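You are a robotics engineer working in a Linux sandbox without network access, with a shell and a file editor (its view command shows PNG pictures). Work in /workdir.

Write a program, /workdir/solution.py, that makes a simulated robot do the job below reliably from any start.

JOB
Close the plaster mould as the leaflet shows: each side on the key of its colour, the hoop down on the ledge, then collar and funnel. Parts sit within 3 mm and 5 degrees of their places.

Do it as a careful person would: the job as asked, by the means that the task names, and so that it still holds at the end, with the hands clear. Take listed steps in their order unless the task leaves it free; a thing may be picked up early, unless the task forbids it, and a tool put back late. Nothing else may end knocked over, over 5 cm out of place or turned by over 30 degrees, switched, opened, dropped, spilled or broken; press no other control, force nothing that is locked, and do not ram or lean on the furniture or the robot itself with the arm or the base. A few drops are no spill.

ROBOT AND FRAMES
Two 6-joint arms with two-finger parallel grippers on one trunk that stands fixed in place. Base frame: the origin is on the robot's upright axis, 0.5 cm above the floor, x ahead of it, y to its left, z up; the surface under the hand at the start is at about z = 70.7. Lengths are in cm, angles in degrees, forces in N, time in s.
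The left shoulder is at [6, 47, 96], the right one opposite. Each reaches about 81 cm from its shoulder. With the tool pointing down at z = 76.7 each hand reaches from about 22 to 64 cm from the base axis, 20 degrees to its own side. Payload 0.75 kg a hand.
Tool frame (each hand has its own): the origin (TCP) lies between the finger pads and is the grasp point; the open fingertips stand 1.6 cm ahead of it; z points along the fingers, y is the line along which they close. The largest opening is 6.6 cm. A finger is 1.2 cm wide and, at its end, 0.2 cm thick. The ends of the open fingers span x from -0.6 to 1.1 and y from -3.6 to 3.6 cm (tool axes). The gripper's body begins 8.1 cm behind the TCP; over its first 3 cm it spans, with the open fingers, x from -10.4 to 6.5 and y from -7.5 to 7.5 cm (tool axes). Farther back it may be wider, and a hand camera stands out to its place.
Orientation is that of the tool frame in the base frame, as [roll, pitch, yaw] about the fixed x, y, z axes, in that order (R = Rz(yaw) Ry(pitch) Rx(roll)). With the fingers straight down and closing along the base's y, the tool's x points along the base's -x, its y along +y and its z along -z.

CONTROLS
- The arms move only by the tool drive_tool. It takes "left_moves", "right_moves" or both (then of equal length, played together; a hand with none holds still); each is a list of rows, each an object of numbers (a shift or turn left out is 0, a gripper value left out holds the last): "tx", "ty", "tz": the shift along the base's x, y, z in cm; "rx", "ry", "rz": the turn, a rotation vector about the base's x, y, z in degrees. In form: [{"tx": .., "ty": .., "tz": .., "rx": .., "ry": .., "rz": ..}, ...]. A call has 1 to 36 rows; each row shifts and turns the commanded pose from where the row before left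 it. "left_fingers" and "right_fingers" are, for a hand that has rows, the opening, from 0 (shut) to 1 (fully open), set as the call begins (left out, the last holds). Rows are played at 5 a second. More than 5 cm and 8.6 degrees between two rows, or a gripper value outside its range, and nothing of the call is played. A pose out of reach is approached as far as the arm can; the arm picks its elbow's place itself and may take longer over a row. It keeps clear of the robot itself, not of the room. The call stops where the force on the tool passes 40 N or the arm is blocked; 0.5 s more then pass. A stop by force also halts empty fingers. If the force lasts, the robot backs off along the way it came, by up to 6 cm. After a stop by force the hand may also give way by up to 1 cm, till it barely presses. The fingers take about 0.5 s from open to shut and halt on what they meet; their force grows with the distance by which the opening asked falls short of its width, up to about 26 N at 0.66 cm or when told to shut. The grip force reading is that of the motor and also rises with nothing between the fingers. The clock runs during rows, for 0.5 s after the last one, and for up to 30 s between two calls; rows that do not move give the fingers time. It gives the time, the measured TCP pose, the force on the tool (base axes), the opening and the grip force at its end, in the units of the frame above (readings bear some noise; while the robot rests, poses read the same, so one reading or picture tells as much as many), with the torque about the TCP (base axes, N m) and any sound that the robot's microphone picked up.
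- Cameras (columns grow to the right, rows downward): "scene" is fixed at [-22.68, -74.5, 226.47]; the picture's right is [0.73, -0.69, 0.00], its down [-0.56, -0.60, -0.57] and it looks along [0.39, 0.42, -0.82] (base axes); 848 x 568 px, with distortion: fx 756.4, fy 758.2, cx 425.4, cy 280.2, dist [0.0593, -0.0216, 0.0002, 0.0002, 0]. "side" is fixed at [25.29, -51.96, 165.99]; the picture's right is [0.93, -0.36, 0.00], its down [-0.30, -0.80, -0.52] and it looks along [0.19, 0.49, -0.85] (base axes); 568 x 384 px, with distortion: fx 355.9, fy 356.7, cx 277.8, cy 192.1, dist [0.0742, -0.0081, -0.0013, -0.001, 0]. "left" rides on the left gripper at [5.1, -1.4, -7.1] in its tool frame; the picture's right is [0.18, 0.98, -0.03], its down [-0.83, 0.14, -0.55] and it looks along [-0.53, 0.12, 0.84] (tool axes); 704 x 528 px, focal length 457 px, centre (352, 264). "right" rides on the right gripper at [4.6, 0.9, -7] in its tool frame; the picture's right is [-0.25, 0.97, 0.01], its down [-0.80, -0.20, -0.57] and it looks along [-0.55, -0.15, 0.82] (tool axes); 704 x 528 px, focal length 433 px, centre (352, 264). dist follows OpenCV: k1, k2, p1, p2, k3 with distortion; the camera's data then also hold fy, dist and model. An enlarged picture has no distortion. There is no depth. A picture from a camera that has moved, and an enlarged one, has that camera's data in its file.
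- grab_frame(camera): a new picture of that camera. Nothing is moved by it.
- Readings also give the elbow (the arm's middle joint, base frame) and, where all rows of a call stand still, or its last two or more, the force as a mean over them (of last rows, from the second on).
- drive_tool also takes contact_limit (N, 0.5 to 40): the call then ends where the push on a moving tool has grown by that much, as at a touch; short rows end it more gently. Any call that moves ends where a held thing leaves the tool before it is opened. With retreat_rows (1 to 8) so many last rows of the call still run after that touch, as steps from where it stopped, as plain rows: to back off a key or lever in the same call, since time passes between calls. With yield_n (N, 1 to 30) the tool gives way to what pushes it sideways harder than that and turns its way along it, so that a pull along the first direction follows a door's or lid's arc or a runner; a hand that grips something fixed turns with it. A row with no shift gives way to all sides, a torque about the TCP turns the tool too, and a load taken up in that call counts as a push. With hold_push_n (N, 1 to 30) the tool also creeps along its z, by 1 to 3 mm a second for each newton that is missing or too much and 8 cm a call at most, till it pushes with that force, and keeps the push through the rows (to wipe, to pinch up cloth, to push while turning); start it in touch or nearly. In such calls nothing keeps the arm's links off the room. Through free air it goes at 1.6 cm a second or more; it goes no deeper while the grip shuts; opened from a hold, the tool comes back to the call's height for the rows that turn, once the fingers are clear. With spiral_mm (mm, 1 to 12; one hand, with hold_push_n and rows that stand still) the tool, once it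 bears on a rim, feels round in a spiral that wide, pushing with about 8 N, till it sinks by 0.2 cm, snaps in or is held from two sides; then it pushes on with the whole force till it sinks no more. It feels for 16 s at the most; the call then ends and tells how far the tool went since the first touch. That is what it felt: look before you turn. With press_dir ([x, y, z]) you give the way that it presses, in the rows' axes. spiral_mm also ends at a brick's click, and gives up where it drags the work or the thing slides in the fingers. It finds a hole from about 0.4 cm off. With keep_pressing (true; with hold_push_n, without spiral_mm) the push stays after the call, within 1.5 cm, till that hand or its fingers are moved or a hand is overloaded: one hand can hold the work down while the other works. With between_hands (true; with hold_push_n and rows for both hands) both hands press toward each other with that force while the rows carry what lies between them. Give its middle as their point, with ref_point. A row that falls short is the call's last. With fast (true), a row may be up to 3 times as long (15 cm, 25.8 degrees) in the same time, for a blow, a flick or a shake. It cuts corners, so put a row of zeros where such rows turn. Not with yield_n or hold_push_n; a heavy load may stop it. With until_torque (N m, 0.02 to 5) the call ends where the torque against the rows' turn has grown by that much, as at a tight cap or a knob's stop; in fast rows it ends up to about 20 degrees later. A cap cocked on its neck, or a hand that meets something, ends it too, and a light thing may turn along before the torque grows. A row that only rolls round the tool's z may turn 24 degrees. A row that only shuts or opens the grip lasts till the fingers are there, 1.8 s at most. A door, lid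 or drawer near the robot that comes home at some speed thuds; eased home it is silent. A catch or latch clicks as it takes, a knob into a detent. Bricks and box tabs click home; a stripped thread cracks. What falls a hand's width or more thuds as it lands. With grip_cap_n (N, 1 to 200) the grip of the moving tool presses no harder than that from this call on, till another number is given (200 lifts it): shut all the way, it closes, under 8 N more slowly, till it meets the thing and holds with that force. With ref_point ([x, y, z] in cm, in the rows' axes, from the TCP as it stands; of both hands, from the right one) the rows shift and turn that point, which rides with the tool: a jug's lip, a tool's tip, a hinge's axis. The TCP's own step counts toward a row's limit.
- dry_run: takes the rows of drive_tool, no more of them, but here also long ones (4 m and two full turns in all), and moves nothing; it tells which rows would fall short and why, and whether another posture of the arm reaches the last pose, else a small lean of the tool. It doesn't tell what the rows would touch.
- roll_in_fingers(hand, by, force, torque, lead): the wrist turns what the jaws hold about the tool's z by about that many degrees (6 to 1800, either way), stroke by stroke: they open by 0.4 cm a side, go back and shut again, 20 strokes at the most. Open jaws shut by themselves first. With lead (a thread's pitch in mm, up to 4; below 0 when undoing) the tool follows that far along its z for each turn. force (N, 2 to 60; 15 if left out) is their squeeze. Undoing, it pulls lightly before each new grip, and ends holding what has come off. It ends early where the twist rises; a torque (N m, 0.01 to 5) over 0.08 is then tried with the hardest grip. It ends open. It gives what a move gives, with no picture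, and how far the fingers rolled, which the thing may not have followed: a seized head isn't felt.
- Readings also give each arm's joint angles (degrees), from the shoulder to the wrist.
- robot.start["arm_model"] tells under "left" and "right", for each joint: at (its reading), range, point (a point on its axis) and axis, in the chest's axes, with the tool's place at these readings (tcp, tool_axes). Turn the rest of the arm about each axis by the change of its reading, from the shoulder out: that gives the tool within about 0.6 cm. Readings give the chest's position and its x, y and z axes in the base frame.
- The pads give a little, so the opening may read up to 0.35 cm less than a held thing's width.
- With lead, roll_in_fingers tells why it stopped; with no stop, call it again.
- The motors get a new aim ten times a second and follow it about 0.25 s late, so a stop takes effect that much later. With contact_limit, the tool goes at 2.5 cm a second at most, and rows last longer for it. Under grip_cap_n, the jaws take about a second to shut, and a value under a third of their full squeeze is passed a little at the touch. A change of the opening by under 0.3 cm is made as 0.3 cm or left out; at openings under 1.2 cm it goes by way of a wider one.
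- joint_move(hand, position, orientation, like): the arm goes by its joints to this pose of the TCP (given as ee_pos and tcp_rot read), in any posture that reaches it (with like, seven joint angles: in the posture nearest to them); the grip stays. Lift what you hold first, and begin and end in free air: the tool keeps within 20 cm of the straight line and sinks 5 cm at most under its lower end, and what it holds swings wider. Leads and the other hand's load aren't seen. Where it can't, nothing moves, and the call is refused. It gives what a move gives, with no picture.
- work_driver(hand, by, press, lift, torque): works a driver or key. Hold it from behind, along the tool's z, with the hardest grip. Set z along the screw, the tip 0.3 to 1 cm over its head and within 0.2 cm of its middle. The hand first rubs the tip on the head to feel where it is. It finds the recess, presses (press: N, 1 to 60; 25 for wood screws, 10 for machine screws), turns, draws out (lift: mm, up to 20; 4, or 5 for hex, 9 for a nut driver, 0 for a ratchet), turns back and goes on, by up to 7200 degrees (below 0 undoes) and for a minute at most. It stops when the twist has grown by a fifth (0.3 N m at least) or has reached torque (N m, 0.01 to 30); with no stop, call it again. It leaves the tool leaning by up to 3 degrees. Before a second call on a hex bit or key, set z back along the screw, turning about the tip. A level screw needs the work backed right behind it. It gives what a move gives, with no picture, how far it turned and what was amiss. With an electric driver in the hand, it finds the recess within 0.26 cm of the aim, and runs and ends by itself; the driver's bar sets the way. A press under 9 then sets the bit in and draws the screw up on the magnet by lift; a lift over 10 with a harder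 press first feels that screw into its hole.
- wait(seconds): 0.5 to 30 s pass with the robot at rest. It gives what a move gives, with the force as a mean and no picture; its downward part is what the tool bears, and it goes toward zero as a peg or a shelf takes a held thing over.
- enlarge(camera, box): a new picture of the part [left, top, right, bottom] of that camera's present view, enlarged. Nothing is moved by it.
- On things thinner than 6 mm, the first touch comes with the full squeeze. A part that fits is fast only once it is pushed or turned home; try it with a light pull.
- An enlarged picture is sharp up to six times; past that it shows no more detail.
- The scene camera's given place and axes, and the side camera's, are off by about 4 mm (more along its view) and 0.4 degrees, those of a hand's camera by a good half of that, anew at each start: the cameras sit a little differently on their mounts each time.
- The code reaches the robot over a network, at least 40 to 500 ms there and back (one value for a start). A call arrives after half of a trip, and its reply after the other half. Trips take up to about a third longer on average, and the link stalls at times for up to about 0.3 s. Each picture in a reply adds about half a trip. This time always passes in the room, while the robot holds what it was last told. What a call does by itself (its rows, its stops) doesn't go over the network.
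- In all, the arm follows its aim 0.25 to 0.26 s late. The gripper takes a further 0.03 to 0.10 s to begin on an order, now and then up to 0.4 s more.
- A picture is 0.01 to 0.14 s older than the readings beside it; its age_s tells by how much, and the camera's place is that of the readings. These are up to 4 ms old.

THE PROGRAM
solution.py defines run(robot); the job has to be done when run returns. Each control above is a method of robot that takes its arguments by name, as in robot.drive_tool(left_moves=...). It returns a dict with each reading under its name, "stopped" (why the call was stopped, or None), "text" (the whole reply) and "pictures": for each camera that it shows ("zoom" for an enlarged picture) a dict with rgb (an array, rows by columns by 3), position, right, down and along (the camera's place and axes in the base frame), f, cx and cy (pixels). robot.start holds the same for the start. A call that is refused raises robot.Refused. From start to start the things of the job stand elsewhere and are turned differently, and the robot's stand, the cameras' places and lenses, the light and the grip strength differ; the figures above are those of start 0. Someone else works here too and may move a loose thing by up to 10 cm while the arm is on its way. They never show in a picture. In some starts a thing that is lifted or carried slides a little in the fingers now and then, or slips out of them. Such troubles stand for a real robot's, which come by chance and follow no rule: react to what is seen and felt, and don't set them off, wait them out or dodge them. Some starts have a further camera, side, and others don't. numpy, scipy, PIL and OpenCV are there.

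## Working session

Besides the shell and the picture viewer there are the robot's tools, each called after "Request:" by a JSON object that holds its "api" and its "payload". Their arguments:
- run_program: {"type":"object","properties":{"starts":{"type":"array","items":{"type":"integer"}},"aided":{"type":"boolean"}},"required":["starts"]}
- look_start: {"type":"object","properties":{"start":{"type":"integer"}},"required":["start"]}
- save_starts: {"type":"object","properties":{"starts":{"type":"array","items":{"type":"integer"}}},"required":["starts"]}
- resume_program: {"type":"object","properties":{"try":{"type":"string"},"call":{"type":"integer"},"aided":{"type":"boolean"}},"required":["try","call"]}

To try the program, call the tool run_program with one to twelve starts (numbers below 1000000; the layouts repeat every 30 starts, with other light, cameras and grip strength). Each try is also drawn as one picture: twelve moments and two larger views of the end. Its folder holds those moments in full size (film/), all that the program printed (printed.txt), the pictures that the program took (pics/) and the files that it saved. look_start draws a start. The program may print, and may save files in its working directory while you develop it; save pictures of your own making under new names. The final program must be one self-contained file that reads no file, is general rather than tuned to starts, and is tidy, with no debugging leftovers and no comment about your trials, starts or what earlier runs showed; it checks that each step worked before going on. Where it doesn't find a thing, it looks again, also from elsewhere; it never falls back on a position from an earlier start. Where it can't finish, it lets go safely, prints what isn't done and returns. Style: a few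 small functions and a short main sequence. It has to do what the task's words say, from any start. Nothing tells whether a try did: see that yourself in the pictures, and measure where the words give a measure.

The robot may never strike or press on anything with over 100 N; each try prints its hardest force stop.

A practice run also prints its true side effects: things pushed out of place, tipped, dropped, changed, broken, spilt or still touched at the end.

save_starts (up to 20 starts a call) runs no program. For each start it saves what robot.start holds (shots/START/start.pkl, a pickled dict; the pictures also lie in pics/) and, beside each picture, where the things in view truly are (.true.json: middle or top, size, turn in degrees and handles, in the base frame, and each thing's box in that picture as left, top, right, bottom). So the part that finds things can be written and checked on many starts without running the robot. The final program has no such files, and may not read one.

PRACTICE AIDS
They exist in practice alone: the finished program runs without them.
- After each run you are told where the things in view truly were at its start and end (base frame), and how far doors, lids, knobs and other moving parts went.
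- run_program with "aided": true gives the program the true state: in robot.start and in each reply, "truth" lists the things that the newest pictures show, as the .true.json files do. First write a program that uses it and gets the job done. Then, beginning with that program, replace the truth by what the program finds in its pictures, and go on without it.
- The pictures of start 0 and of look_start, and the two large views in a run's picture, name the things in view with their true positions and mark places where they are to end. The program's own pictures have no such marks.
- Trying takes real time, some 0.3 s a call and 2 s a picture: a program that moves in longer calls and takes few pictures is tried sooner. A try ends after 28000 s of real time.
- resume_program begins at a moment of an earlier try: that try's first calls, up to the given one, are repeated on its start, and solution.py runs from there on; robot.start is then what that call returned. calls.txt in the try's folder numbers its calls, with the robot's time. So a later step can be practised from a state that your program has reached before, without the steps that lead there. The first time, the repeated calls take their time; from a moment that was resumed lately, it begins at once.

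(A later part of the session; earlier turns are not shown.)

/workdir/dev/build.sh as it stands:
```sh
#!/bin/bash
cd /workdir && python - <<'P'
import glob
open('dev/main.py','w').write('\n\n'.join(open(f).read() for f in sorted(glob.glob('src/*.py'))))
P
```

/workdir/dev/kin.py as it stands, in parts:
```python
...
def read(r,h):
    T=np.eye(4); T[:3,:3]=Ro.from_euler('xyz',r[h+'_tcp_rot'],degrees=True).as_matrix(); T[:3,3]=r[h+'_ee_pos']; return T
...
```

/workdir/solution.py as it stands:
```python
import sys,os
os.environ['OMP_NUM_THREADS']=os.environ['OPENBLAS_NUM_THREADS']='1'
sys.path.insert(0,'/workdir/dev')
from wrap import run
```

```bash
cd /workdir && cat src/d_plan.py
```

```text
# ---------------------------------------------------------------- room to move

def surface_points(hull, step):
    """Points on the faces of a box."""
    low, high = hull.corners.min(0), hull.corners.max(0)
    points = box(*(np.linspace(a, b, int((b - a) / step) + 2) for a, b in zip(low, high)))
    return points[hull.distance(points) > -0.01]


def finger_points(heights, across, faces):
    """Points on the inner face (0) or the back (1) of the finger on the tool's +y side."""
    z, x0, x1, inner, back = np.array(FINGER_SECTIONS[::-1]).T
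    return np.array([((1 - 0.2 * face) * np.interp(h, z, x0 + t * (x1 - x0)), np.interp(h, z, (inner, back)[face]), h)
                     for h in heights for t in np.linspace(0, 1, across) for face in faces])


PAD_POINTS = finger_points(np.arange(1.6, -4, -0.4), 4, (0,))
FINGER_POINTS = finger_points((1.6, 0.8, 0, -0.8, -1.6, -2.5, -3.7, -5, -7), 2, (0, 1))
PALM_POINTS = np.vstack([surface_points(hull, 4) for hull in PALM + [HAND_CAMERA]])
HAND_BALLS = np.array([(0, 0, -20.5, 4.8), (0, 0, -15, 4.5), (-1, 5.5, -8.5, 3.6), (-1, -5.5, -8.5, 3.6),
                       (-8, 0, -12.3, 4.6), (5, 0, -8, 3), (0, 4, -4, 3.4), (0, -4, -4, 3.4), (0, 0, 0, 4)])
LEAST_ELBOW = 31 * DEG


def hand_points(gaps):
    """Points on the fingers, then on the rest of the hand, in the tool's frame, for each opening."""
    finger = FINGER_POINTS + np.multiply.outer(gaps, (0, 0.5, 0))[..., None, :]
    palm = np.broadcast_to(PALM_POINTS, np.shape(gaps) + PALM_POINTS.shape)
    return np.concatenate([finger, finger * (1, -1, 1), palm], axis=-2)


def clearance(world, points, but=None):
    """Distances, up to 5 cm, from points to the table and to all that is on it but the named part."""
    on_board = local(world.board, points)
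    room = np.minimum(on_board[..., 2] + BOARD_THICKNESS, 5)
    low = on_board[..., 2] < 5
    room[low] = np.minimum(room[low], BOARD.distance(on_board[low]))
    far = on_board[..., 1] > 7
    if world.leaflet is not None:
        room[far] = np.minimum(room[far], LEAFLET.distance(local(world.leaflet, points[far])) - 0.5)
    for name in world.anchors.keys() - {but}:
        near = ((points - world.middle(name)) ** 2).sum(-1) < (SHAPES[name].radius + 5) ** 2
        inside = local(world.pose_of(name), points[near]) / world.scale
        room[near] = np.minimum(room[near], SHAPES[name].distance(inside))
    return room


def body_room(hand, q):
    """How far the hand stays from the platform and the pedestals on which the arms stand."""
    x, y, z = np.moveaxis(apply(links(hand, q)[2], HAND_BALLS[:, :3]), -1, 0)
    r = np.hypot(x - shoulder("left")[0], np.abs(y) - shoulder("left")[1])
    beyond = np.maximum([(x - 17.5, z - 83.5), (r - 10.5, z - 89), (r - 7.5, z - 101)], 0)
    return (norm(beyond, axis=1) - HAND_BALLS[:, 3]).min((0, -1))


def strain(hand, q):
    """How awkward postures are; infinite out of reach."""
    slack = np.minimum(q - JOINT_LOW, JOINT_HIGH - q).min(-1) / DEG
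    bend = (q[..., 2] - LEAST_ELBOW) / DEG
    reached = (slack > 0) & (bend > 0)
    room = np.zeros(reached.shape)
    room[reached] = body_room(hand, q[reached])
    cost = 2 * ramp(slack, 20, 0) ** 2 + 3 * ramp(bend, 18, 0) ** 2 + 5 * ramp(room, 4, 0.4) ** 2
    return np.where(room < 0.4, np.inf, cost)


def reach_for(world, hand, poses):
    """Joint angles for the poses; where one is too far, the tool leans toward the shoulder about its load's base."""
    held = world.held_by(hand)
    pivot = local(world.tool(hand), at(world.pose_of(held), SHAPES[held].centre * (1, 1, 0))) if held else np.zeros(3)
    poses = poses @ pose(pivot)
    for _ in range(60):
        q = world.joints(hand, poses @ pose(-pivot))
        short = q[:, 2] < LEAST_ELBOW - 3 * DEG
        if not short.any():
            break
        axes = unit(np.cross(poses[short, :3, 2], poses[short, :3, 3] - shoulder(hand)))
        poses[short, :3, :3] = pose((0, 0, 0), axes * 0.4 * DEG)[:, :3, :3] @ poses[short, :3, :3]
    return q.clip(JOINT_LOW - 4 * DEG, JOINT_HIGH + 3 * DEG)


def straight(A, B):
    """Poses on the straight way from A to B."""
    twist = twist_between(A, B, A[:3, 3])
    return nudge(np.linspace(0, 1, 2 + int(norm(twist[:3]) + 15 * norm(twist[3:])))[:, None] * twist, A[:3, 3]) @ A


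def smooth(path):
    return np.abs(np.diff(path, axis=0)).max() < 20 * DEG


def rise(world, hand, q, height):
    """Joint angles that lift the tool from a posture; a wrist that can't follow stays as it is."""
    T = world.tool(hand, q)
    leg = np.vstack([q, reach_for(world, hand, straight(T, shift(z=max(height - T[2, 3], 0)) @ T)[1:])])
    if not smooth(leg):
        leg[:, 3:] = q[3:]
    return leg


def moving_points(world, hand):
    """Points on the hand and on what it holds, in the tool's frame."""
    points, held = hand_points(world.postures[hand].gap), world.held_by(hand)
    if held:
        points = np.vstack([points, apply(inv(world.tool(hand)) @ world.pose_of(held), SHAPES[held].skin * world.scale)])
    return points


def way_out(world, hand):
    """A short level step after which nothing is above the hand and its load; zero if nothing is there now."""
    column = apply(pose(box((0,), (0,), range(10))) @ world.tool(hand), moving_points(world, hand))
    steps = box((0, -1.5, 1.5), (0, -1.5, 1.5), (0,))
    return max(steps, key=lambda step: min(clearance(world, column + step, world.held_by(hand)).min(), 0.5))


def route(world, hand, goal):
    """Joint angles that go up, across and down to the goal, no higher than is needed to keep clear."""
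    start, held = world.postures[hand], world.held_by(hand)
    A, B = world.tool(hand), world.tool(hand, goal)
    body, other_arm = moving_points(world, hand), world.hulls(OTHER[hand], world.postures[OTHER[hand]])

    def room(path):
        points = apply(world.tool(hand, path), body)
        gaps = [hull.distance(local(T, points)) for hull, T in other_arm]
        return np.minimum(np.min(gaps + [clearance(world, points, held)], axis=(0, 2)), body_room(hand, path))

    best = (-0.5, None)
    for height in min(A[2, 3], B[2, 3]) + np.arange(0, 32, 1.5):
        up, down = rise(world, hand, start.q, height), rise(world, hand, goal, height)
        spare = min(leg.min() - min(leg[0] - 0.25, 0.6) for leg in (room(up), room(down)))
        swing = np.linspace(up[-1], down[-1], 40)
        direct = world.tool(hand, swing)
        direct[:, :3, 3] = np.linspace(direct[0, :3, 3], direct[-1, :3, 3], 40)
        gone = np.linspace(0, norm(twist_between(direct[0], direct[-1], direct[0, :3, 3]) / spread(1, 10)), 40)
        for across in (reach_for(world, hand, direct), swing):
            path = np.vstack([up, across, down[::-1]])
            if smooth(path):
                have = room(across)
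                ends = np.maximum(have[[0, -1]] - 0.3, min(0.25 * gone[-1] - 1, 1.2))
                need = np.minimum(np.minimum(ends[0] + 0.1 * gone, ends[1] + 0.1 * gone[::-1]), 2.0)
                best = max(best, (min(spare, (have - need).min()), path), key=lambda option: option[0])
            if best[0] >= 0:
                return best[1]
    if best[1] is None:
        raise Setback(f"the {hand} arm has no free way")
    return best[1]


# ---------------------------------------------------------------- grips

Grips = namedtuple("Grips", "pose width opening cost")
FINGERS_DOWN = rot(Z, -90 * DEG) @ rot(Y, 180 * DEG)
FINGERTIP = shift(-0.36, 0, -1.6)
LEDGE_PRESS = 0.35  # the ledge is so shallow that the fingertips must rest on the side to catch it


def pinch(place, lean, cant=0):
    """The tool with its fingertips at a place, closing along its x, leaning toward its -y and canted toward its x."""
    return place @ rot(Y, cant * DEG) @ rot(X, lean * DEG) @ FINGERS_DOWN


def rim_pinches(radius, top, wall, depths, bearings=range(0, 360, 15), cants=(0,), extra=0, flipped=False):
    """(pose, cost, width) of pinches of a round wall from its rim; the first depth is the best."""
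    for bearing, depth, lean, cant in itertools.product(bearings, depths, range(-60, 61, 10), cants):
        for ahead in {round(lean / 90, 1), round(lean / 35, 1)}:
            place = rot(Z, bearing * DEG) @ shift(radius - 0.5 * depth * cant * DEG, ahead, top - depth)
            cost = extra + 0.6 * depths.index(depth) + (lean / 50) ** 2 + abs(cant) / 9
            yield rot(X, np.pi * flipped) @ pinch(place, lean, cant), cost, wall


def side_pinches():
    """A side is held by its top rim, by one of its ends, or between its ledge and its bottom."""
    for T, cost, wall in rim_pinches(4.5, SIDE_HEIGHT, 2.0, (2.2, 1.4), range(-36, 37, 9), (-6, 0, 6)):
        bearing = np.arctan2(T[1, 3], T[0, 3]) / DEG
        if abs(bearing) < 37:
            yield T, cost + (bearing / 40) ** 2, wall
    for end, height, lean, cant, depth in itertools.product((1, -1), (1.5, 4.5, 5.6, 6.7), range(30, 151, 10),
                                                            (0, 8, 16, 24), (0.2, 0.6, 1.1)):
        place = rot(Z, -end * 38 * DEG) @ shift(4.5, 0, height) @ rot(Z, -end * cant * DEG) @ shift(y=end * depth)
        yield pinch(place, end * lean), 3.6 - depth + cant / 10 + ((lean - 80) / 50) ** 2, 2.0 + 0.95 * (height < LEDGE)
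    for bearing, lean in itertools.product((-16, -8, 0, 8, 16), range(-45, 46, 15)):
        if abs(lean + bearing) < 35:
            place = rot(Z, bearing * DEG) @ shift(5.62 + 0.5 * abs(np.sin(lean * DEG)), 0, LEDGE / 2) @ rot(Y, 90 * DEG)
            yield pinch(place, lean), 5 + (lean / 10) ** 2 + abs(bearing) / 16, LEDGE


def pinches(name):
    if name == "side":
        return list(side_pinches())
    if name == "hoop":
        ears = [(pinch(rot(Z, bearing * DEG) @ shift(0, lean / 110 - 7.7, 0.35 + abs(lean) / 150), lean),
                 ((lean - 30) / 35) ** 2, 1.28) for bearing in (90, 270) for lean in range(-30, 76, 5)]
        return [*ears, *rim_pinches(5.82, 1.67, 0.47, (1.2,), extra=4)]
    if name == "collar":
        return [*rim_pinches(3.9, COLLAR_HEIGHT, 2.87, (1.4, 0.9, 0.65)),
                *rim_pinches(3.9, 0, 2.87, (2.0,), extra=2, flipped=True)]
    return [*rim_pinches(4.35, FUNNEL_HEIGHT, 0.31, (1.1, 0.7), cants=(0, 20, 35)),
            *rim_pinches(2.15, 0, 0.21, (1.1,), extra=2, flipped=True)]


@lru_cache
def make_grips(name, scale):
    """Ways to hold a part, as tool poses in its frame, centred between where the two pads touch."""
    poses, costs, walls = map(np.array, zip(*pinches(name) * 2))
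    poses[:, :3, 3] *= scale
    poses = poses @ rot(Z, np.repeat([0, np.pi], len(poses) // 2)) @ FINGERTIP
    touches = []
    for side in (1, -1):
        travel = np.minimum(walls / 2 + 1.5, 2.6)
        for _ in range(8):
            pads = (PAD_POINTS + travel[:, None, None] * (0, 1, 0)) * (1, side, 1)
            travel -= SHAPES[name].distance(apply(poses, pads) / scale).min(1) * 0.9
        touches.append(travel)
    widths = touches[0] + touches[1]
    poses = poses @ pose(np.outer(touches[0] - touches[1], (0, 0.5, 0)) + np.outer(walls == LEDGE, (0, 0, LEDGE_PRESS)))
    excess = widths - scale * walls
    sound = (excess > -0.25) & (excess < 0.9)
    costs += 3 * np.maximum(excess, 0) + 5 * np.maximum(excess - 0.4, 0)
    return Grips(poses[sound], widths[sound], widths[sound] + 1.8, costs[sound])


# ---------------------------------------------------------------- planning

Plan = namedtuple("Plan", "cost hand grip kind target")
MOUTH = {**dict.fromkeys(SIDES, 1.3), "hoop": 5.2, "collar": 1.1, "funnel": 1.8}
HOOP_PLAY = 2.5 * DEG


def seat(world, name):
    """Where a part belongs."""
    height = {"hoop": LEDGE, "collar": SIDE_HEIGHT - COLLAR_SPIGOT,
              "funnel": SIDE_HEIGHT - COLLAR_SPIGOT + COLLAR_HEIGHT - FUNNEL_SPOUT}.get(name, 0)
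    return world.pose_of("foot") @ shift(z=(SIDE_BASE + height) * world.scale) @ rot(Z, SEAT_BEARING.get(name, 0) * DEG)


def nearest_seat(world, name):
    """The part's seat, turned as near to how the part now stands as is allowed."""
    home_pose = seat(world, name)
    M = inv(home_pose) @ world.pose_of(name)
    turn = 0 if name in SIDES else np.arctan2(M[1, 0] - M[0, 1], M[0, 0] + M[1, 1])
    if name == "hoop":
        turn = np.clip(turn, *np.pi * round(turn / np.pi) + HOOP_PLAY * np.array([-1, 1]))
    return home_pose @ rot(Z, turn)


def offset_from(world, name, T):
    """How the part is shifted and turned from a pose, in that pose's axes."""
    return twist_between(np.eye(4), inv(T) @ world.pose_of(name), SHAPES[name].centre * world.scale)


def seated(world, name, distance=0.24, degrees=3.5):
    if not {"foot", name} <= world.anchors.keys():
        return False
    offset = offset_from(world, name, nearest_seat(world, name))
    return norm(offset[:3]) < distance and norm(offset[3:]) < degrees * DEG


def covered(world):
    """The parts that a later part holds in place."""
    tops = [i for i, name in enumerate(ORDER)
            if name not in SIDES and seated(world, name, 1.5, 12) and not world.holders[name]]
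    return ORDER[:max(tops, default=0)]


def seat_turns(name):
    """The ways in which a part may be turned in its seat, with their costs."""
    if name == "hoop":
        play = np.tile([0, -0.5, 0.5, -1, 1], 2)
        return rot(Z, np.repeat([0, np.pi], 5) + play * HOOP_PLAY), 3 * np.abs(play)
    turns = np.arange(0, 360, 360 if name in SIDES else 15) * DEG
    return rot(Z, turns), 0 * turns


def lead_in(world, name):
    """Where a part waits, seen from its seat, before it is lowered."""
    if name not in SIDES:
        return shift(z=MOUTH[name] * world.scale + 1.2)
    options = np.array([shift(out, 0, 2.5) for out in (2.2, 1.7, 1.2, 0.7)])
    room = clearance(world, apply(seat(world, name) @ options, SHAPES[name].skin * world.scale), name).min(1)
    return options[np.minimum(room, 1.3).argmax()]


def holding_costs(world, name, hand, grips, poses, leeway):
    """What it costs to hold the part at each pose by each grip, with room to shift it by the leeway and to let go."""
    costs = np.zeros((len(poses), len(grips.pose)))
    for row, T in zip(costs, poses):
        tools = T @ grips.pose
        for moved in (tools, pose(leeway) @ tools, tools @ shift(z=-3)):
            usable = np.isfinite(row)
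            row[usable] = np.maximum(row[usable], strain(hand, world.joints(hand, moved[usable])))
        usable = np.isfinite(row)
        if usable.any():
            room = clearance(world, apply(tools[usable], hand_points(grips.opening[usable])), name)
            shut = clearance(world, apply(tools[usable], hand_points(grips.width[usable])[:, :-len(PALM_POINTS)]), name)
            fingers = np.minimum(room[:, :shut.shape[1]], shut).min(1)
            palm = room[:, shut.shape[1]:].min(1)
            row[usable] += np.where((fingers < -0.1) | (palm < 0.4), np.inf, 2 * (ramp(fingers, 0.4, -0.1) + ramp(palm, 2, 0.4)))
            q = world.joints(hand, tools[usable])
            row[usable] += sum(2 * ramp(norm(q - postures[hand].q, axis=1), 0.8, 0.2) for postures in world.mishaps)
    return costs


def elbow_room(world, name, points):
    """How far points lie, seen from above, from all parts but the named one."""
    others = [apply(world.pose_of(other), SHAPES[other].skin * world.scale) for other in world.anchors.keys() - {name}]
    return KDTree(np.vstack(others)[:, :2]).query(points[..., :2])[0]


def free_spots(world, name):
    """Upright poses on the board, or on the table before it, where there is room to set the part down."""
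    shape, spots = SHAPES[name], []
    base = {"hoop": 6.5, "collar": 4, "funnel": 3.5}.get(name, 5)
    places = box(np.arange(-32, 33, 2.0), (base - 12, 0, 12 - base, -13.3 - base), (0,))
    places = apply(world.board, places[places[:, 1] - base > -24])
    roomy = elbow_room(world, name, places) > norm((shape.skin - shape.centre)[:, :2], axis=1).max() * world.scale + 1.5
    for place in sorted(places[roomy], key=lambda p: max(norm(p - shoulder(hand)) for hand in HANDS)):
        if all(norm(place - p) > 7 for p in spots):
            spots.append(place)
    turns = rot(Z, np.arange(0, 360, 30) * DEG)
    return np.array([T for place in spots[:6] for T in resting(world, name, place, turns)]).reshape(-1, 4, 4)


def handover_poses(world, name):
    """Poses of the part in the air between the arms."""
    turns = np.array([rot(Z, a * DEG) @ rot(X, b * DEG) @ rot(Z, c * DEG) for a in (-45, 0, 45)
                      for b in (-70, -35, 35, 70) for c in range(0, 360, 30)])
    turns[:, :3, 3] = (40, 0, world.board[2, 3] + 21) - world.middle(name, turns)
    return turns


def hands_apart(grips, index, others):
    """The room between one hand at a grip and the other hand at each of some other grips."""
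    points = apply(inv(grips.pose[index]) @ others.pose, hand_points(others.opening))
    gaps = [hull.distance(points - (0, side * grips.opening[index] / 2, 0)) for side, hull in FINGERS.items()]
    return np.min(gaps + [hull.distance(points) - 2 for hull in PALM + [HAND_CAMERA]], axis=(0, 2))


def some(grips, which):
    return Grips(*(field[which] for field in grips))


class Planner:
    """Finds the cheapest chain of grips that brings a part to its seat, by way of the table or the other hand."""

    def __init__(self, world, name):
        self.world, self.name, self.grips = world, name, make_grips("side" if name in SIDES else name, round(world.scale, 2))
        self.detours = None

    def costs(self, hand, grips, poses, leeway=(0, 0, 3)):
        return holding_costs(self.world, self.name, hand, grips, poses, leeway)

    def to_seat(self, hand, grips):
        home_pose, (turns, costs) = seat(self.world, self.name), seat_turns(self.name)
        leeway = home_pose[:3, :3] @ lead_in(self.world, self.name)[:3, 3]
        return "seat", home_pose @ turns, self.costs(hand, grips, home_pose @ turns, leeway) + costs[:, None]

    def survey_detours(self):
        """For places on the table and in the air: what it costs to finish from there."""
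        finish = {hand: self.to_seat(hand, self.grips)[2].min(0) + self.grips.cost for hand in HANDS}
        spots, air = free_spots(self.world, self.name), handover_poses(self.world, self.name)
        on_spot = {hand: self.costs(hand, self.grips, spots) for hand in HANDS}
        detour = np.where(local(self.world.board, self.world.middle(self.name, spots))[:, 1] < -12, 6, 4)
        for _ in range(2):
            from_spot = detour + np.min([(on_spot[hand] + finish[hand]).min(1) for hand in HANDS], axis=0)
            for hand in HANDS:
                via = (on_spot[hand] + from_spot[:, None]).min(0, initial=np.inf) + self.grips.cost
                finish[hand] = np.minimum(finish[hand], via)
        takers = {hand: some(self.grips._replace(cost=finish[hand]), self.grips.cost < 1.6) for hand in HANDS}
        from_air = {hand: 7 + self.costs(hand, takers[hand], air) + takers[hand].cost for hand in HANDS}
        self.detours = spots, from_spot, air, takers, from_air

    def to_table(self, hand, grips):
        spots, from_spot = self.detours[:2]
        return "table", spots, self.costs(hand, grips, spots) + from_spot[:, None]

    def to_other_hand(self, hand, grips):
        air, takers, from_air = self.detours[2:]
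        tried = thin(np.argsort(grips.cost), 100)
        costs = np.full((len(air), len(grips.cost)), np.inf)
        costs[:, tried] = self.costs(hand, some(grips, tried), air)
        for i in tried:
            costs[:, i] += (from_air[OTHER[hand]] + crowding(grips, i, takers[OTHER[hand]])).min(1)
        return "air", air, costs

    def cheapest(self, starts, way):
        best = Plan(np.inf, None, None, None, None)
        for hand, grips in starts.items():
            kind, targets, costs = way(hand, grips)
            costs = costs + grips.cost
            if costs.min(initial=np.inf) < best.cost:
                target, grip = np.unravel_index(costs.argmin(), costs.shape)
                best = Plan(costs.min(), hand, some(grips, grip), kind, targets[target])
        return best

    def plan(self, starts):
        """The first leg of the best chain that begins with one of these grips, given for each hand."""
        best = self.cheapest(starts, self.to_seat)
        for way, worth in ((self.to_table, 6.5), (self.to_other_hand, 14)):
            if best.cost > worth:
                if self.detours is None:
                    self.survey_detours()
                best = min(best, self.cheapest(starts, way), key=lambda plan: plan.cost)
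        if best.hand is None:
            raise Setback(f"no grip brings the {self.name} part to its place")
        return best

    def present_grip(self):
        hand = self.world.holders[self.name]
        gap = np.array([self.world.postures[hand].gap + 0.2])
        return Grips((inv(self.world.pose_of(self.name)) @ self.world.tool(hand))[None], gap, gap + 1, np.zeros(1))

    def plan_taking(self):
        """How to take the part from where it lies, or from the hand that holds it."""
        giver, starts = self.world.holders[self.name], {}
        for hand in set(HANDS) - {giver}:
            costs = self.grips.cost + self.costs(hand, self.grips, self.world.pose_of(self.name)[None])[0]
            if giver:
                costs += crowding(self.present_grip(), 0, self.grips)
            starts[hand] = some(self.grips._replace(cost=costs), np.isfinite(costs))
        return self.plan(starts)

    def plan_carrying(self):
        """Where to bring the part, as it now sits in the hand."""
        return self.plan({self.world.holders[self.name]: self.present_grip()})


def crowding(grips, index, others):
    room = hands_apart(grips, index, others)
    return np.where(room < 0.8, np.inf, 2 * ramp(room, 2.5, 0.8))
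```

```bash
cd /workdir && cat src/e_rig.py src/f_job.py
```

```text
# ---------------------------------------------------------------- moving and looking

class Lag:
    """Learns how far an arm's joints stay behind their aim: a sag, and friction against the way they move."""
    SCATTER = np.array([0.12, 0.2, 0.33, 0.2, 0.22, 0.25])
    DEAD_BAND = np.array([0.06, 0.08, 0.1, 0.2, 0.15, 0.3]) * DEG

    def __init__(self):
        self.x = np.array([[0, -1.5, -0.6, 0, -0.05, 0], [0.24, 0.84, 0.38, 0.1, 0.08, 0.3]]).T
        self.P = np.tile(np.diag([0.2, 0.08]) ** 2, (6, 1, 1))

    def terms(self, q):
        """Sag and friction at these joint angles; the shoulder's grow with the reach."""
        lever = norm((at(links("left", q)[2], (0, 0, -12)) - shoulder("left"))[:2]) / 55 - 1
        return (self.x + np.outer(np.arange(6) == 1, (-2.2, 0.6)) * lever).T * DEG

    def aims(self, path, reading, aim):
        """Aims that take up the slack and make the joints follow the path, and how each is dragged at its end."""
        sag, friction = self.terms(reading)
        drag, aims = np.clip((aim - reading - sag) / friction, -1, 1), []
        steps = np.diff(np.vstack([reading, path]), axis=0)
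        for q, step in zip([reading, *path], [steps[0], *steps]):
            sag, friction = self.terms(q)
            drag = np.clip(drag + step / (0.04 * DEG), -1, 1)
            aims.append(q + sag + friction * drag)
        wanted = path[-1] - reading
        if len(path) == 1:
            aims[-1] = np.where((aims[-1] - aim - 0.6 * wanted) * wanted < 0, aim + 0.6 * wanted, aims[-1])
        moving = np.abs(path - reading).max(0) > self.DEAD_BAND
        return np.where(moving, aims, aim), drag * moving

    def learn(self, aim, reading, drag, travel):
        sag, friction = self.terms(reading)
        surprise = np.clip((aim - reading - sag - friction * drag) / DEG, -1, 1)
        self.P += np.diag([0.04 + 0.2 * min(travel, 1), 0.01 + 0.03 * min(travel, 1)]) ** 2
        for j in np.flatnonzero(np.abs(drag) > 0.9):
            row = np.array([1, drag[j]])
            gain = self.P[j] @ row / (row @ self.P[j] @ row + self.SCATTER[j] ** 2)
            self.x[j] += gain * surprise[j]
            self.P[j] -= np.outer(gain, row @ self.P[j])
        self.x[:, 1] = self.x[:, 1].clip(0.05, 1.6)


def rows_along(poses, step):
    """Rows for drive_tool that follow the poses in steps of at most that length, easing in and out."""
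    twists = np.array([twist_between(A, B, A[:3, 3]) for A, B in zip(poses, poses[1:])])
    lengths = np.maximum(norm(twists[:, :3], axis=1) / step, norm(twists[:, 3:], axis=1) / (8 * DEG)) + 1e-6
    total, count = lengths.sum(), int(lengths.sum()) + 2
    pace = np.minimum(1, 0.5 * np.minimum(np.arange(1, count + 1), np.arange(count, 0, -1)))
    stations = np.interp(np.cumsum(pace)[:-1] / pace.sum() * total, np.r_[0, np.cumsum(lengths)], np.arange(len(poses)))
    stops = [poses[0], *(nudge(twists[int(s)] * (s % 1), poses[int(s), :3, 3]) @ poses[int(s)] for s in stations), poses[-1]]
    return [dict(zip(("tx", "ty", "tz", "rx", "ry", "rz"), (twist_between(A, B, A[:3, 3]) / spread(1, 1)).tolist()))
            for A, B in zip(stops, stops[1:])]


class Rig:
    """The robot, together with what is known of the world."""

    def __init__(self, robot):
        self.robot, self.world = robot, World()
        self.note(robot.start)
        self.aim, self.lag = dict.fromkeys(HANDS), {hand: Lag() for hand in HANDS}
        pictures = robot.start["pictures"]
        self.white = {camera: white_of(picture["rgb"], np.full(3, 190.0)) for camera, picture in pictures.items()}
        self.lenses = {camera: View(camera, picture, self.world.postures, self.white[camera])
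                       for camera, picture in pictures.items()}

    def note(self, reply):
        """Take in the readings; an arm's errors drift as it moves."""
        postures = {}
        for hand in HANDS:
            q = np.delete(reply[hand + "_joint angles"], 2) * JOINT_SENSE[hand] * DEG
            postures[hand] = Posture(q, reply[hand + "_finger_gap"])
            travel = norm(q - self.world.postures.get(hand, postures[hand]).q)
            self.world.loosen(hand, np.r_[0.08 * JOINT_ERROR, spread(0.03, 0)] * np.sqrt(min(travel, 1)))
        self.world.postures = postures

    def swing(self, hand, T):
        """Go to a pose in free air by the joints, after which the arm's aim is known exactly."""
        angles = Rotation.from_matrix(T[:3, :3]).as_euler("xyz", degrees=True)
        like = np.insert(joints_for(hand, T) * JOINT_SENSE[hand] / DEG, 2, 0)
        self.note(self.robot.joint_move(hand=hand, position=T[:3, 3].tolist(), orientation=angles.tolist(),
                                        like=like.tolist()))
        self.aim[hand] = joints_for(hand, T)

    def follow(self, hand, path, step=3.0, touching=False):
        """Make the joint readings follow a path."""
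        start, lag = self.world.postures[hand].q, self.lag[hand]
        aims, drag = lag.aims(path, start, self.aim[hand])
        rows = rows_along(links(hand, np.vstack([self.aim[hand], aims]))[2], step) + [{}]
        for first in range(0, len(rows), 36):
            reply = self.robot.drive_tool(**{hand + "_moves": rows[first:first + 36]})
            self.note(reply)
            reading = self.world.postures[hand].q
            if reply["stopped"] or "out of reach" in reply["text"]:
                self.aim[hand] = reading if reply["stopped"] else reading + lag.terms(reading)[0]
                raise Setback(f"the {hand} arm didn't get there: {reply['stopped'] or 'out of reach'}")
        self.aim[hand] = aims[-1]
        if not touching:
            lag.learn(aims[-1], reading, drag, norm(path[-1] - start))

    def glide(self, hand, T, step=1.2, touching=False):
        """Move the tool straight to a pose."""
        self.follow(hand, reach_for(self.world, hand, straight(self.world.tool(hand), T)[1:]), step, touching)

    def settle(self, hand, T, within):
        """Move the tool straight to a pose and correct until the readings say that it is there; height matters less."""
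        held = self.world.held_by(hand)
        T = self.world.tool(hand, reach_for(self.world, hand, T[None])[0])
        for attempt in range(7):
            self.glide(hand, T)
            miss = twist_between(self.world.tool(hand), T, self.world.middle(held) if held else T[:3, 3])
            off = max(norm(miss[:2]), 0.4 * abs(miss[2]), 7 * norm(miss[3:]))
            if off < within * (1 + 0.1 * attempt):
                break
            if attempt > 1 and off > 0.8:
                raise Setback(f"something holds the {hand} hand back")

    def travel(self, hand, T):
        """Bring the tool to a pose by a free way."""
        goal = reach_for(self.world, hand, T[None])[0]
        self.follow(hand, route(self.world, hand, goal), 2.5 if self.world.held_by(hand) else 4)

    def fingers(self, hand, gap):
        opening = float(np.clip(gap / FULL_GAP, 0, 1))
        self.note(self.robot.drive_tool(**{hand + "_moves": [{}] * 3, hand + "_fingers": opening}))

    def frame(self, camera, points):
        """The box around some points in a camera's picture."""
        lens = self.lenses[camera]
        lens.postures = self.world.postures
        seen = local(self.world.camera(lens), points)
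        uv, border = lens.pixels(seen), 3 * lens.f / max(seen[:, 2].mean(), 1) + 6
        corners = np.r_[(uv.min(0) - border).clip(0, lens.size - 60), (uv.max(0) + border).clip(60, lens.size)]
        return corners.astype(int).tolist()

    def view(self, camera, points=None):
        """An undistorted picture of some points, or of all that the camera sees."""
        corners = [0, 0, *self.lenses[camera].size.tolist()] if points is None else self.frame(camera, points)
        picture = self.robot.enlarge(camera=camera, box=corners)["pictures"]["zoom"]
        self.white[camera] = white_of(picture["rgb"], self.white[camera])
        return View(camera, picture, self.world.postures, self.white[camera])

    def views_of(self, names, hand=None):
        """Pictures of some parts from the cameras that show them best, and from the hand at work."""
        world, worth = self.world, {}
        for camera, lens in self.lenses.items():
            lens.postures = world.postures
            counts = [len(world.outline(lens, name)) for name in names]
            if camera != hand and counts[0] > 30:
                sharpness = lens.f / norm(world.camera(lens)[:3, 3] - world.middle(names[0]))
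                worth[camera] = (counts[0] + np.mean(counts)) * np.sqrt(sharpness)
        points = np.vstack([apply(world.pose_of(name), SHAPES[name].skin * world.scale) for name in names])
        chosen = sorted(worth, key=worth.get, reverse=True)[:2 if hand else 3]
        return [self.view(camera, points) for camera in chosen] + ([self.view(hand)] if hand else [])


def usable(world, views):
    """The views whose cameras are known well enough, after correcting them by the known parts."""
    good = []
    for view in sorted(views, key=lambda v: -rate(world, [v], next(iter(world.anchors)))[1]):
        prior = world.x.copy()
        if align(world, view):
            good.append(view)
            if (world.x != prior).any():
                world.fit([view], prior)
    return good


def catch_up(world, views, name, doubt):
    """Follow a part that may have moved by that much; a held one may have swung farther between the fingertips."""
    poses, hand = world.pose_of(name)[None], world.holders[name]
    if hand and doubt[3] > 5 * DEG:
        tips = world.tool(hand) @ pose(PINCH_POINT)
        poses = tips @ rot(Y, np.array([-2, 0, 2]) * doubt[3]) @ inv(tips) @ poses
    score, T = refine(world, views, name, poses, doubt)
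    if score > rate(world, views, name)[0] + 0.04:
        world.put(name, T, spread(0.2, 3), hand)
    world.jog(name, spread(0.05, 0.7))


def astray(world, views, name):
    """Whether the part can't lie at its pose, or some view ought to show it there and none does."""
    if name in covered(world):
        return False
    if not world.holders[name] and not rests(world, name, world.pose_of(name)):
        return True
    sights = [rate(world, [view], name) for view in views]
    in_mould = name != "foot" and seated(world, name, 0.5, 6)
    least_evidence, least_score = (0.45, 0.36) if in_mould else (0.3, 0.44)
    return any(evidence > least_evidence for _, evidence in sights) and all(score < least_score for score, _ in sights)


def recheck(world, views):
    """Follow the parts that have shifted, and forget those that are gone from their places."""
    for name in world.anchors:
        world.jog(name, spread(0.05, 0.3))
    world.fit(views)
    for name in list(world.anchors):
        if name not in covered(world) and rate(world, views, name)[1] > 0.6:
            catch_up(world, views, name, spread(0.5, 5))
    if "hoop" in world.anchors and rate(world, views, "hoop")[1] > 0.6:
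        T = best_spins(world, views, "hoop", world.pose_of("hoop"))[0]
        if abs(T[:3, 0] @ world.pose_of("hoop")[:3, 1]) > np.sin(7 * DEG):
            world.put("hoop", T, spread(0.2, 4))
    for name in [name for name in world.anchors if astray(world, views, name)]:
        world.forget(name)


def in_fingers(world, name):
    """Whether a part that should be held lies between the fingertips."""
    hand = world.holders[name]
    tips = apply(world.tool(hand), box((0, 0.7), (0,), (0, 0.8, 1.5)))
    between = SHAPES[name].distance(local(world.pose_of(name), tips) / world.scale).min() < 0.35
    return between and (name == "funnel" or world.postures[hand].gap > 0.2)


def look(rig, name, hand, doubt, beside=()):
    """Measure a part that may be off by that much, together with those beside it."""
    world = rig.world
    views = usable(world, rig.views_of([name, *beside], hand))
    catch_up(world, views, name, doubt)
    for other in beside:
        world.jog(other, spread(0.02, 0.1) if other in ("foot", *covered(world)) else spread(0.04, 0.4))
    world.fit(views)
    for other in (name, *beside):
        if astray(world, views, other):
            catch_up(world, views, other, spread(1.2, 15))
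            world.fit(views)
        if astray(world, views, other):
            raise Setback(f"the {other} part isn't where it was expected")
    if world.holders[name] and not in_fingers(world, name):
        raise Setback(f"the {name} part isn't in the fingers")


# ---------------------------------------------------------------- surveying

LOOKOUTS = (  # the wrist: back from the foot, aside, height; the aim: beyond the foot, aside; the camera's roll
    (14, 32, 130, -4, 12, 0), (20, 51, 127, -14, 22, 0.1), (30, 24, 135, -4, -2, 0.5), (14, 32, 130, -5, 24, -0.3),
    (30, 37, 122, -7, 5, 0.45))


def gaze(point, wrist, camera_side, ahead):
    """A tool pose with the wrist at a place and a point in view of the hand's camera."""
    z = unit(np.subtract(point, wrist))
    y = unit(np.cross(z, camera_side))
    T = shift(*wrist)
    T[:3, :3] = np.c_[np.cross(y, z), y, z]
    return T @ rot(Y, ahead * DEG) @ shift(z=HAND_LENGTH)


def lookout(world, hand, index):
    """Poses high over the table from which a hand's camera sees the foot and most of what is around it."""
    (x, y, z), s = world.board[:3, 3], SIGN[hand]
    back, wide, high, forward, outward, roll = LOOKOUTS[index]
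    return gaze((x + forward, y + outward * s, z), (x - back, y / 2 + wide * s, high), (roll, s, 0), 22)


def home(world, hand):
    """Where a hand waits and watches the mould."""
    x, y, z = world.board[:3, 3]
    return gaze((x, y, z + 6), (x - 25, y / 2 + 34 * SIGN[hand], 118), (0, 0, -1), 15)


def go_home(rig, hand):
    T = home(rig.world, hand)
    if norm(rig.world.postures[hand].q - rig.world.joints(hand, T)) > 0.15:
        rig.travel(hand, T)
    if rig.world.postures[hand].gap < FULL_GAP - 0.5:
        rig.fingers(hand, FULL_GAP)


def survey(rig):
    """Look over the table, from one place after another, until every part is found."""
    world, kept = rig.world, []
    for index in range(len(LOOKOUTS)):
        for hand in HANDS:
            if rig.aim[hand] is not None and world.leaflet is not None:
                rig.travel(hand, lookout(world, hand, index))
                rig.fingers(hand, FULL_GAP)
            rig.swing(hand, lookout(world, hand, index))
        area = apply(world.board, box((-52, 52), (-24, 24), (0, 8)))
        views = [rig.view(camera, None if camera in HANDS else area) for camera in rig.lenses]
        if world.leaflet is None and "foot" not in world.anchors:
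            find_foot(world, views)
        if world.anchors:
            kept = kept[-5:] + usable(world, views)
        if kept and index > 0:
            if world.leaflet is None:
                world.board = world.pose_of("foot")
                find_leaflet(world, kept)
            recheck(world, kept)
            find_parts(world, kept, any_way_up=index > 1)
            world.fit(kept)
            if len(world.anchors) == 1 + len(ORDER):
                return
    raise Setback("not every part was found")
# ---------------------------------------------------------------- handling the parts

def mould(name):
    """The foot and the parts that go on it before this one."""
    return ("foot",) + ORDER[:ORDER.index(name)]


def tool_for(world, name, T):
    """The tool pose that brings a held part to the pose T."""
    return T @ inv(world.pose_of(name)) @ world.tool(world.holders[name])


def take(rig, name, plan):
    """Take the part by the planned grip, from the table or from the other hand."""
    world, hand, grip, giver = rig.world, plan.hand, plan.grip, rig.world.holders[name]
    place = world.middle(name)
    if not giver:
        go_home(rig, OTHER[hand])
    rig.travel(hand, shift(z=0 if giver else 1.5) @ world.pose_of(name) @ grip.pose @ shift(z=-5))
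    rig.fingers(hand, grip.opening + 0.4)
    for distance, within in ((3, 0.25), (0, 0.16)):
        look(rig, name, hand, spread(0.4, 4))
        if norm(world.middle(name) - place) > 1.5:
            raise Setback(f"the {name} part has moved")
        rig.settle(hand, world.pose_of(name) @ grip.pose @ shift(z=-distance), within)
    rig.fingers(hand, 0)
    if not grip.width - 1.0 < world.postures[hand].gap < grip.width + 0.8:
        raise Setback(f"the fingers didn't close on the {name} part")
    world.put(name, world.pose_of(name), spread(0.3, 4), hand)
    if giver:
        let_go(rig, giver)
        go_home(rig, giver)
    else:
        lift(rig, hand)
    look(rig, name, hand, spread(0.4, 6))


def lift(rig, hand):
    """Raise a held part a little, and bring it out from under any other."""
    rig.glide(hand, shift(z=3) @ rig.world.tool(hand))
    step = way_out(rig.world, hand)
    if step.any():
        rig.glide(hand, pose(step) @ rig.world.tool(hand))


def let_go(rig, hand):
    """Open the fingers a little and draw them back."""
    rig.fingers(hand, rig.world.postures[hand].gap + 1.6)
    T = rig.world.tool(hand)
    rig.glide(hand, T @ shift(z=-4.5))


def release(rig, name):
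    """Leave a held part where it rests."""
    hand = rig.world.holders[name]
    rig.world.put(name, rig.world.pose_of(name), spread(0.2, 3))
    let_go(rig, hand)


def steer(rig, name, offset):
    """Bring a held part by sight to an offset from its seat."""
    world, hand = rig.world, rig.world.holders[name]
    for within in (0.16, 0.2, 0.26, 0.45):
        rig.settle(hand, tool_for(world, name, nearest_seat(world, name) @ offset), 0.1)
        look(rig, name, hand, spread(0.2, 3), mould(name))
        miss = offset_from(world, name, nearest_seat(world, name) @ offset)
        if max(norm(miss[:2]), 0.3 * abs(miss[2]), 6 * norm(miss[3:])) < within:
            return
    raise Setback(f"the {name} part doesn't come into line with its seat")


def lower(rig, name):
    """Lower a held part into its seat and centre it there; says whether it went down."""
    world, hand = rig.world, rig.world.holders[name]
    for within in (0.13, 0.15, 0.18, 0.2):
        rig.glide(hand, tool_for(world, name, nearest_seat(world, name) @ shift(z=-0.12)), 0.5, touching=True)
        look(rig, name, hand, spread(0.2, 3), mould(name))
        miss = offset_from(world, name, nearest_seat(world, name))
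        if miss[2] > 0.42 or seated(world, name, within, 2):
            break
    return miss[2] < 0.25


def bring_to_seat(rig, name, target):
    """Carry the held part over its seat, lower it by sight, and let go once it is down."""
    world, hand = rig.world, rig.world.holders[name]
    rig.travel(hand, tool_for(world, name, target @ lead_in(world, name)))
    look(rig, name, hand, spread(0.3, 4), mould(name))
    rig.settle(hand, tool_for(world, name, nearest_seat(world, name) @ lead_in(world, name)), 0.3)
    for _ in range(5):
        steer(rig, name, shift(0.12 if name in SIDES else 0, 0, MOUTH[name] * world.scale))
        if lower(rig, name):
            break
    else:
        raise Setback(f"the {name} part doesn't go down")
    release(rig, name)
    look(rig, name, hand, spread(0.3, 4), mould(name))


def set_down(rig, name, target):
    """Stand the held part on the table, and let go once it is seen to be down."""
    world, hand = rig.world, rig.world.holders[name]
    rig.travel(hand, tool_for(world, name, shift(z=2.5) @ target))
    look(rig, name, hand, spread(0.3, 4))
    rig.settle(hand, tool_for(world, name, shift(z=1) @ target), 0.3)
    for within in (0.3, 0.4, 0.8):
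        rig.glide(hand, tool_for(world, name, shift(z=-0.2) @ target), 0.5, touching=True)
        look(rig, name, hand, spread(0.2, 3))
        miss = twist_between(target, world.pose_of(name), world.middle(name))
        if max(miss[2], 4 * norm(miss[3:5])) < within:
            return release(rig, name)
    raise Setback(f"the {name} part doesn't come to rest on the table")


def hold_out(rig, name, target):
    """Hold the part where the other hand can take it."""
    hand = rig.world.holders[name]
    rig.travel(hand, tool_for(rig.world, name, target))
    look(rig, name, hand, spread(0.3, 4))


def fit_part(rig, name):
    """Bring one part to its seat, by as many grips as that takes."""
    world = rig.world
    planner = Planner(world, name)
    for _ in range(5):
        intended = planner.plan_taking()
        take(rig, name, intended)
        plan = planner.plan_carrying()
        if intended.kind == "seat" != plan.kind:
            world.mishaps.append(world.postures)
        {"seat": bring_to_seat, "table": set_down, "air": hold_out}[plan.kind](rig, name, plan.target)
        if plan.kind == "seat":
            return
    raise Setback(f"the {name} part gets no nearer to its seat")


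def nearest_rest(world, name):
    """A free place nearby for a held part: upright if the grip allows, else turned as it is."""
    turn, upright = inv(world.board) @ world.pose_of(name), free_spots(world, name)
    options = np.vstack([upright] + [resting(world, name, world.middle(name) + step, turn[None])
                                     for step in box((-14, -7, 0, 7), range(-24, 25, 6), (0,))])
    costs = holding_costs(world, name, world.holders[name], Planner(world, name).present_grip(), options, (0, 0, 3))[:, 0]
    crowded = elbow_room(world, name, apply(options, SHAPES[name].skin * world.scale)).min(1) < 1.5
    off_table = local(world.board, world.middle(name, options))[:, 1] < -20
    costs += 0.1 * norm(world.middle(name, options) - world.middle(name), axis=1) + 50 * (crowded | off_table)
    costs[len(upright):] += 6
    return options[costs.argmin()]


def free_hands(rig):
    """Put down what the hands still hold, and draw them back."""
    world = rig.world
    for hand in sorted(HANDS, key=lambda hand: bool(world.held_by(hand))):
        name = world.held_by(hand)
        if name:
            lift(rig, hand)
            try:
                look(rig, name, hand, spread(0.6, 10))
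            except Setback:
                if world.postures[hand].gap < 0.1:
                    world.forget(name)
        if world.held_by(hand):
            set_down(rig, name, nearest_rest(world, name))
        elif world.postures[hand].gap < FULL_GAP - 1:
            let_go(rig, hand)


def next_part(world):
    """The first part that isn't in its seat and can still be got at."""
    return next((name for name in ORDER[len(covered(world)):] if not seated(world, name)), None)


def close_mould(rig):
    """Find the parts, fit those that aren't in place, and look at the result with the hands clear."""
    survey(rig)
    for _ in range(len(ORDER) + 3):
        if next_part(rig.world):
            fit_part(rig, next_part(rig.world))
    for hand in HANDS:
        go_home(rig, hand)
    look(rig, "funnel", None, spread(0.2, 3), mould("funnel"))


def withdraw(rig):
    free_hands(rig)
    for hand in HANDS:
        go_home(rig, hand)


def attempt(rig, step):
    """Do a step; says whether it went through."""
    try:
        step(rig)
    except (Setback, rig.robot.Refused) as trouble:
        print("Setback:", trouble)
        rig.world.mishaps.append(rig.world.postures)
        return False
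    return True


def run(robot):
    rig = Rig(robot)
    for _ in range(14):
        if attempt(rig, close_mould) and not next_part(rig.world):
            break
        if not any(attempt(rig, withdraw) for _ in range(3)):
            break
    undone = [name for name in ORDER if not seated(rig.world, name, 0.33, 5)]
    print("Not seen in place: " + ", ".join(undone) if undone else "The mould is closed.")
```

```bash
cd /workdir && dev/build.sh && cp dev/main.py solution.py && cp dev/main.py dev/main_025.py && (python -m pyflakes solution.py 2>&1 | head; python - <<'P'
import ast,re
src=open('solution.py').read()
t=ast.parse(src)
names=set()
for n in ast.walk(t):
    if isinstance(n,(ast.FunctionDef,ast.ClassDef)): names.add(n.name)
for n in t.body:
    if isinstance(n,ast.Assign):
        for x in ast.walk(n.targets[0]):
            if isinstance(x,ast.Name): names.add(x.id)
print([n for n in names if len(re.findall(r'\b'+n+r'\b',src))<2])
print(max(map(len,src.splitlines())), 'open(' in src, 'truth' in src)
P
grep -n "#" solution.py; grep -n "print(" solution.py; md5sum solution.py; for d in runs/025_*; do echo $d; grep -c . $d/calls.txt; grep -i "setback\|closed\|Not seen" $d/printed.txt | head -8; done; free -m; df -h /workdir | tail -1)
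```

```text
python3.13: No module named pyflakes
['run', '__call__']
129 False False
30:# ---------------------------------------------------------------- poses
98:# ---------------------------------------------------------------- shapes
268:# ---------------------------------------------------------------- the robot's body
275:FINGER_SECTIONS = (  # z, x from, x to, y of the inner face, y of the back
314:# ---------------------------------------------------------------- pictures
397:# ---------------------------------------------------------------- what is where
659:# ---------------------------------------------------------------- finding things
787:# ---------------------------------------------------------------- room to move
935:# ---------------------------------------------------------------- grips
940:LEDGE_PRESS = 0.35  # the ledge is so shallow that the fingertips must rest on the side to catch it
1008:# ---------------------------------------------------------------- planning
1218:# ---------------------------------------------------------------- moving and looking
1453:# ---------------------------------------------------------------- surveying
1455:LOOKOUTS = (  # the wrist: back from the foot, aside, height; the aim: beyond the foot, aside; the camera's roll
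1517:# ---------------------------------------------------------------- handling the parts
1712:        print("Setback:", trouble)
1726:    print("Not seen in place: " + ", ".join(undone) if undone else "The mould is closed.")
4a1919031baa837c3ff5a684808c9c86  solution.py
runs/025_start228
311
The mould is closed.
calls 311 pics 179 real 1116 cpu 130 setbacks 0
runs/025_start229
307
The mould is closed.
calls 307 pics 171 real 1029 cpu 117 setbacks 0
runs/025_start230
342
The mould is closed.
calls 342 pics 195 real 1191 cpu 149 setbacks 0
runs/025_start233
377
Setback: the left arm didn't get there: stopped in row 4 (left hand): the held thing left the tool; the commanded pose is now the measured one
The mould is closed.
calls 377 pics 201 real 1368 cpu 152 setbacks 2
runs/025_start235
394
Setback: the right arm didn't get there: stopped in row 6 (right hand): the held thing left the tool; the commanded pose is now the measured one
The mould is closed.
calls 394 pics 219 real 1456 cpu 172 setbacks 2
runs/025_start236
386
The mould is closed.
calls 386 pics 215 real 1366 cpu 167 setbacks 0
runs/025_start238
385
The mould is closed.
calls 385 pics 223 real 1186 cpu 165 setbacks 0
runs/025_start277
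417
Setback: the left arm didn't get there: stopped in row 6 (left hand): the held thing left the tool; the commanded pose is now the measured one
The mould is closed.
calls 417 pics 226 real 1422 cpu 219 setbacks 2
               total        used        free      shared  buff/cache   available
Mem:            3984         396        3231          13         610        3588
Swap:              0           0           0
/dev/vda        252G   11G   71G  14% /
```

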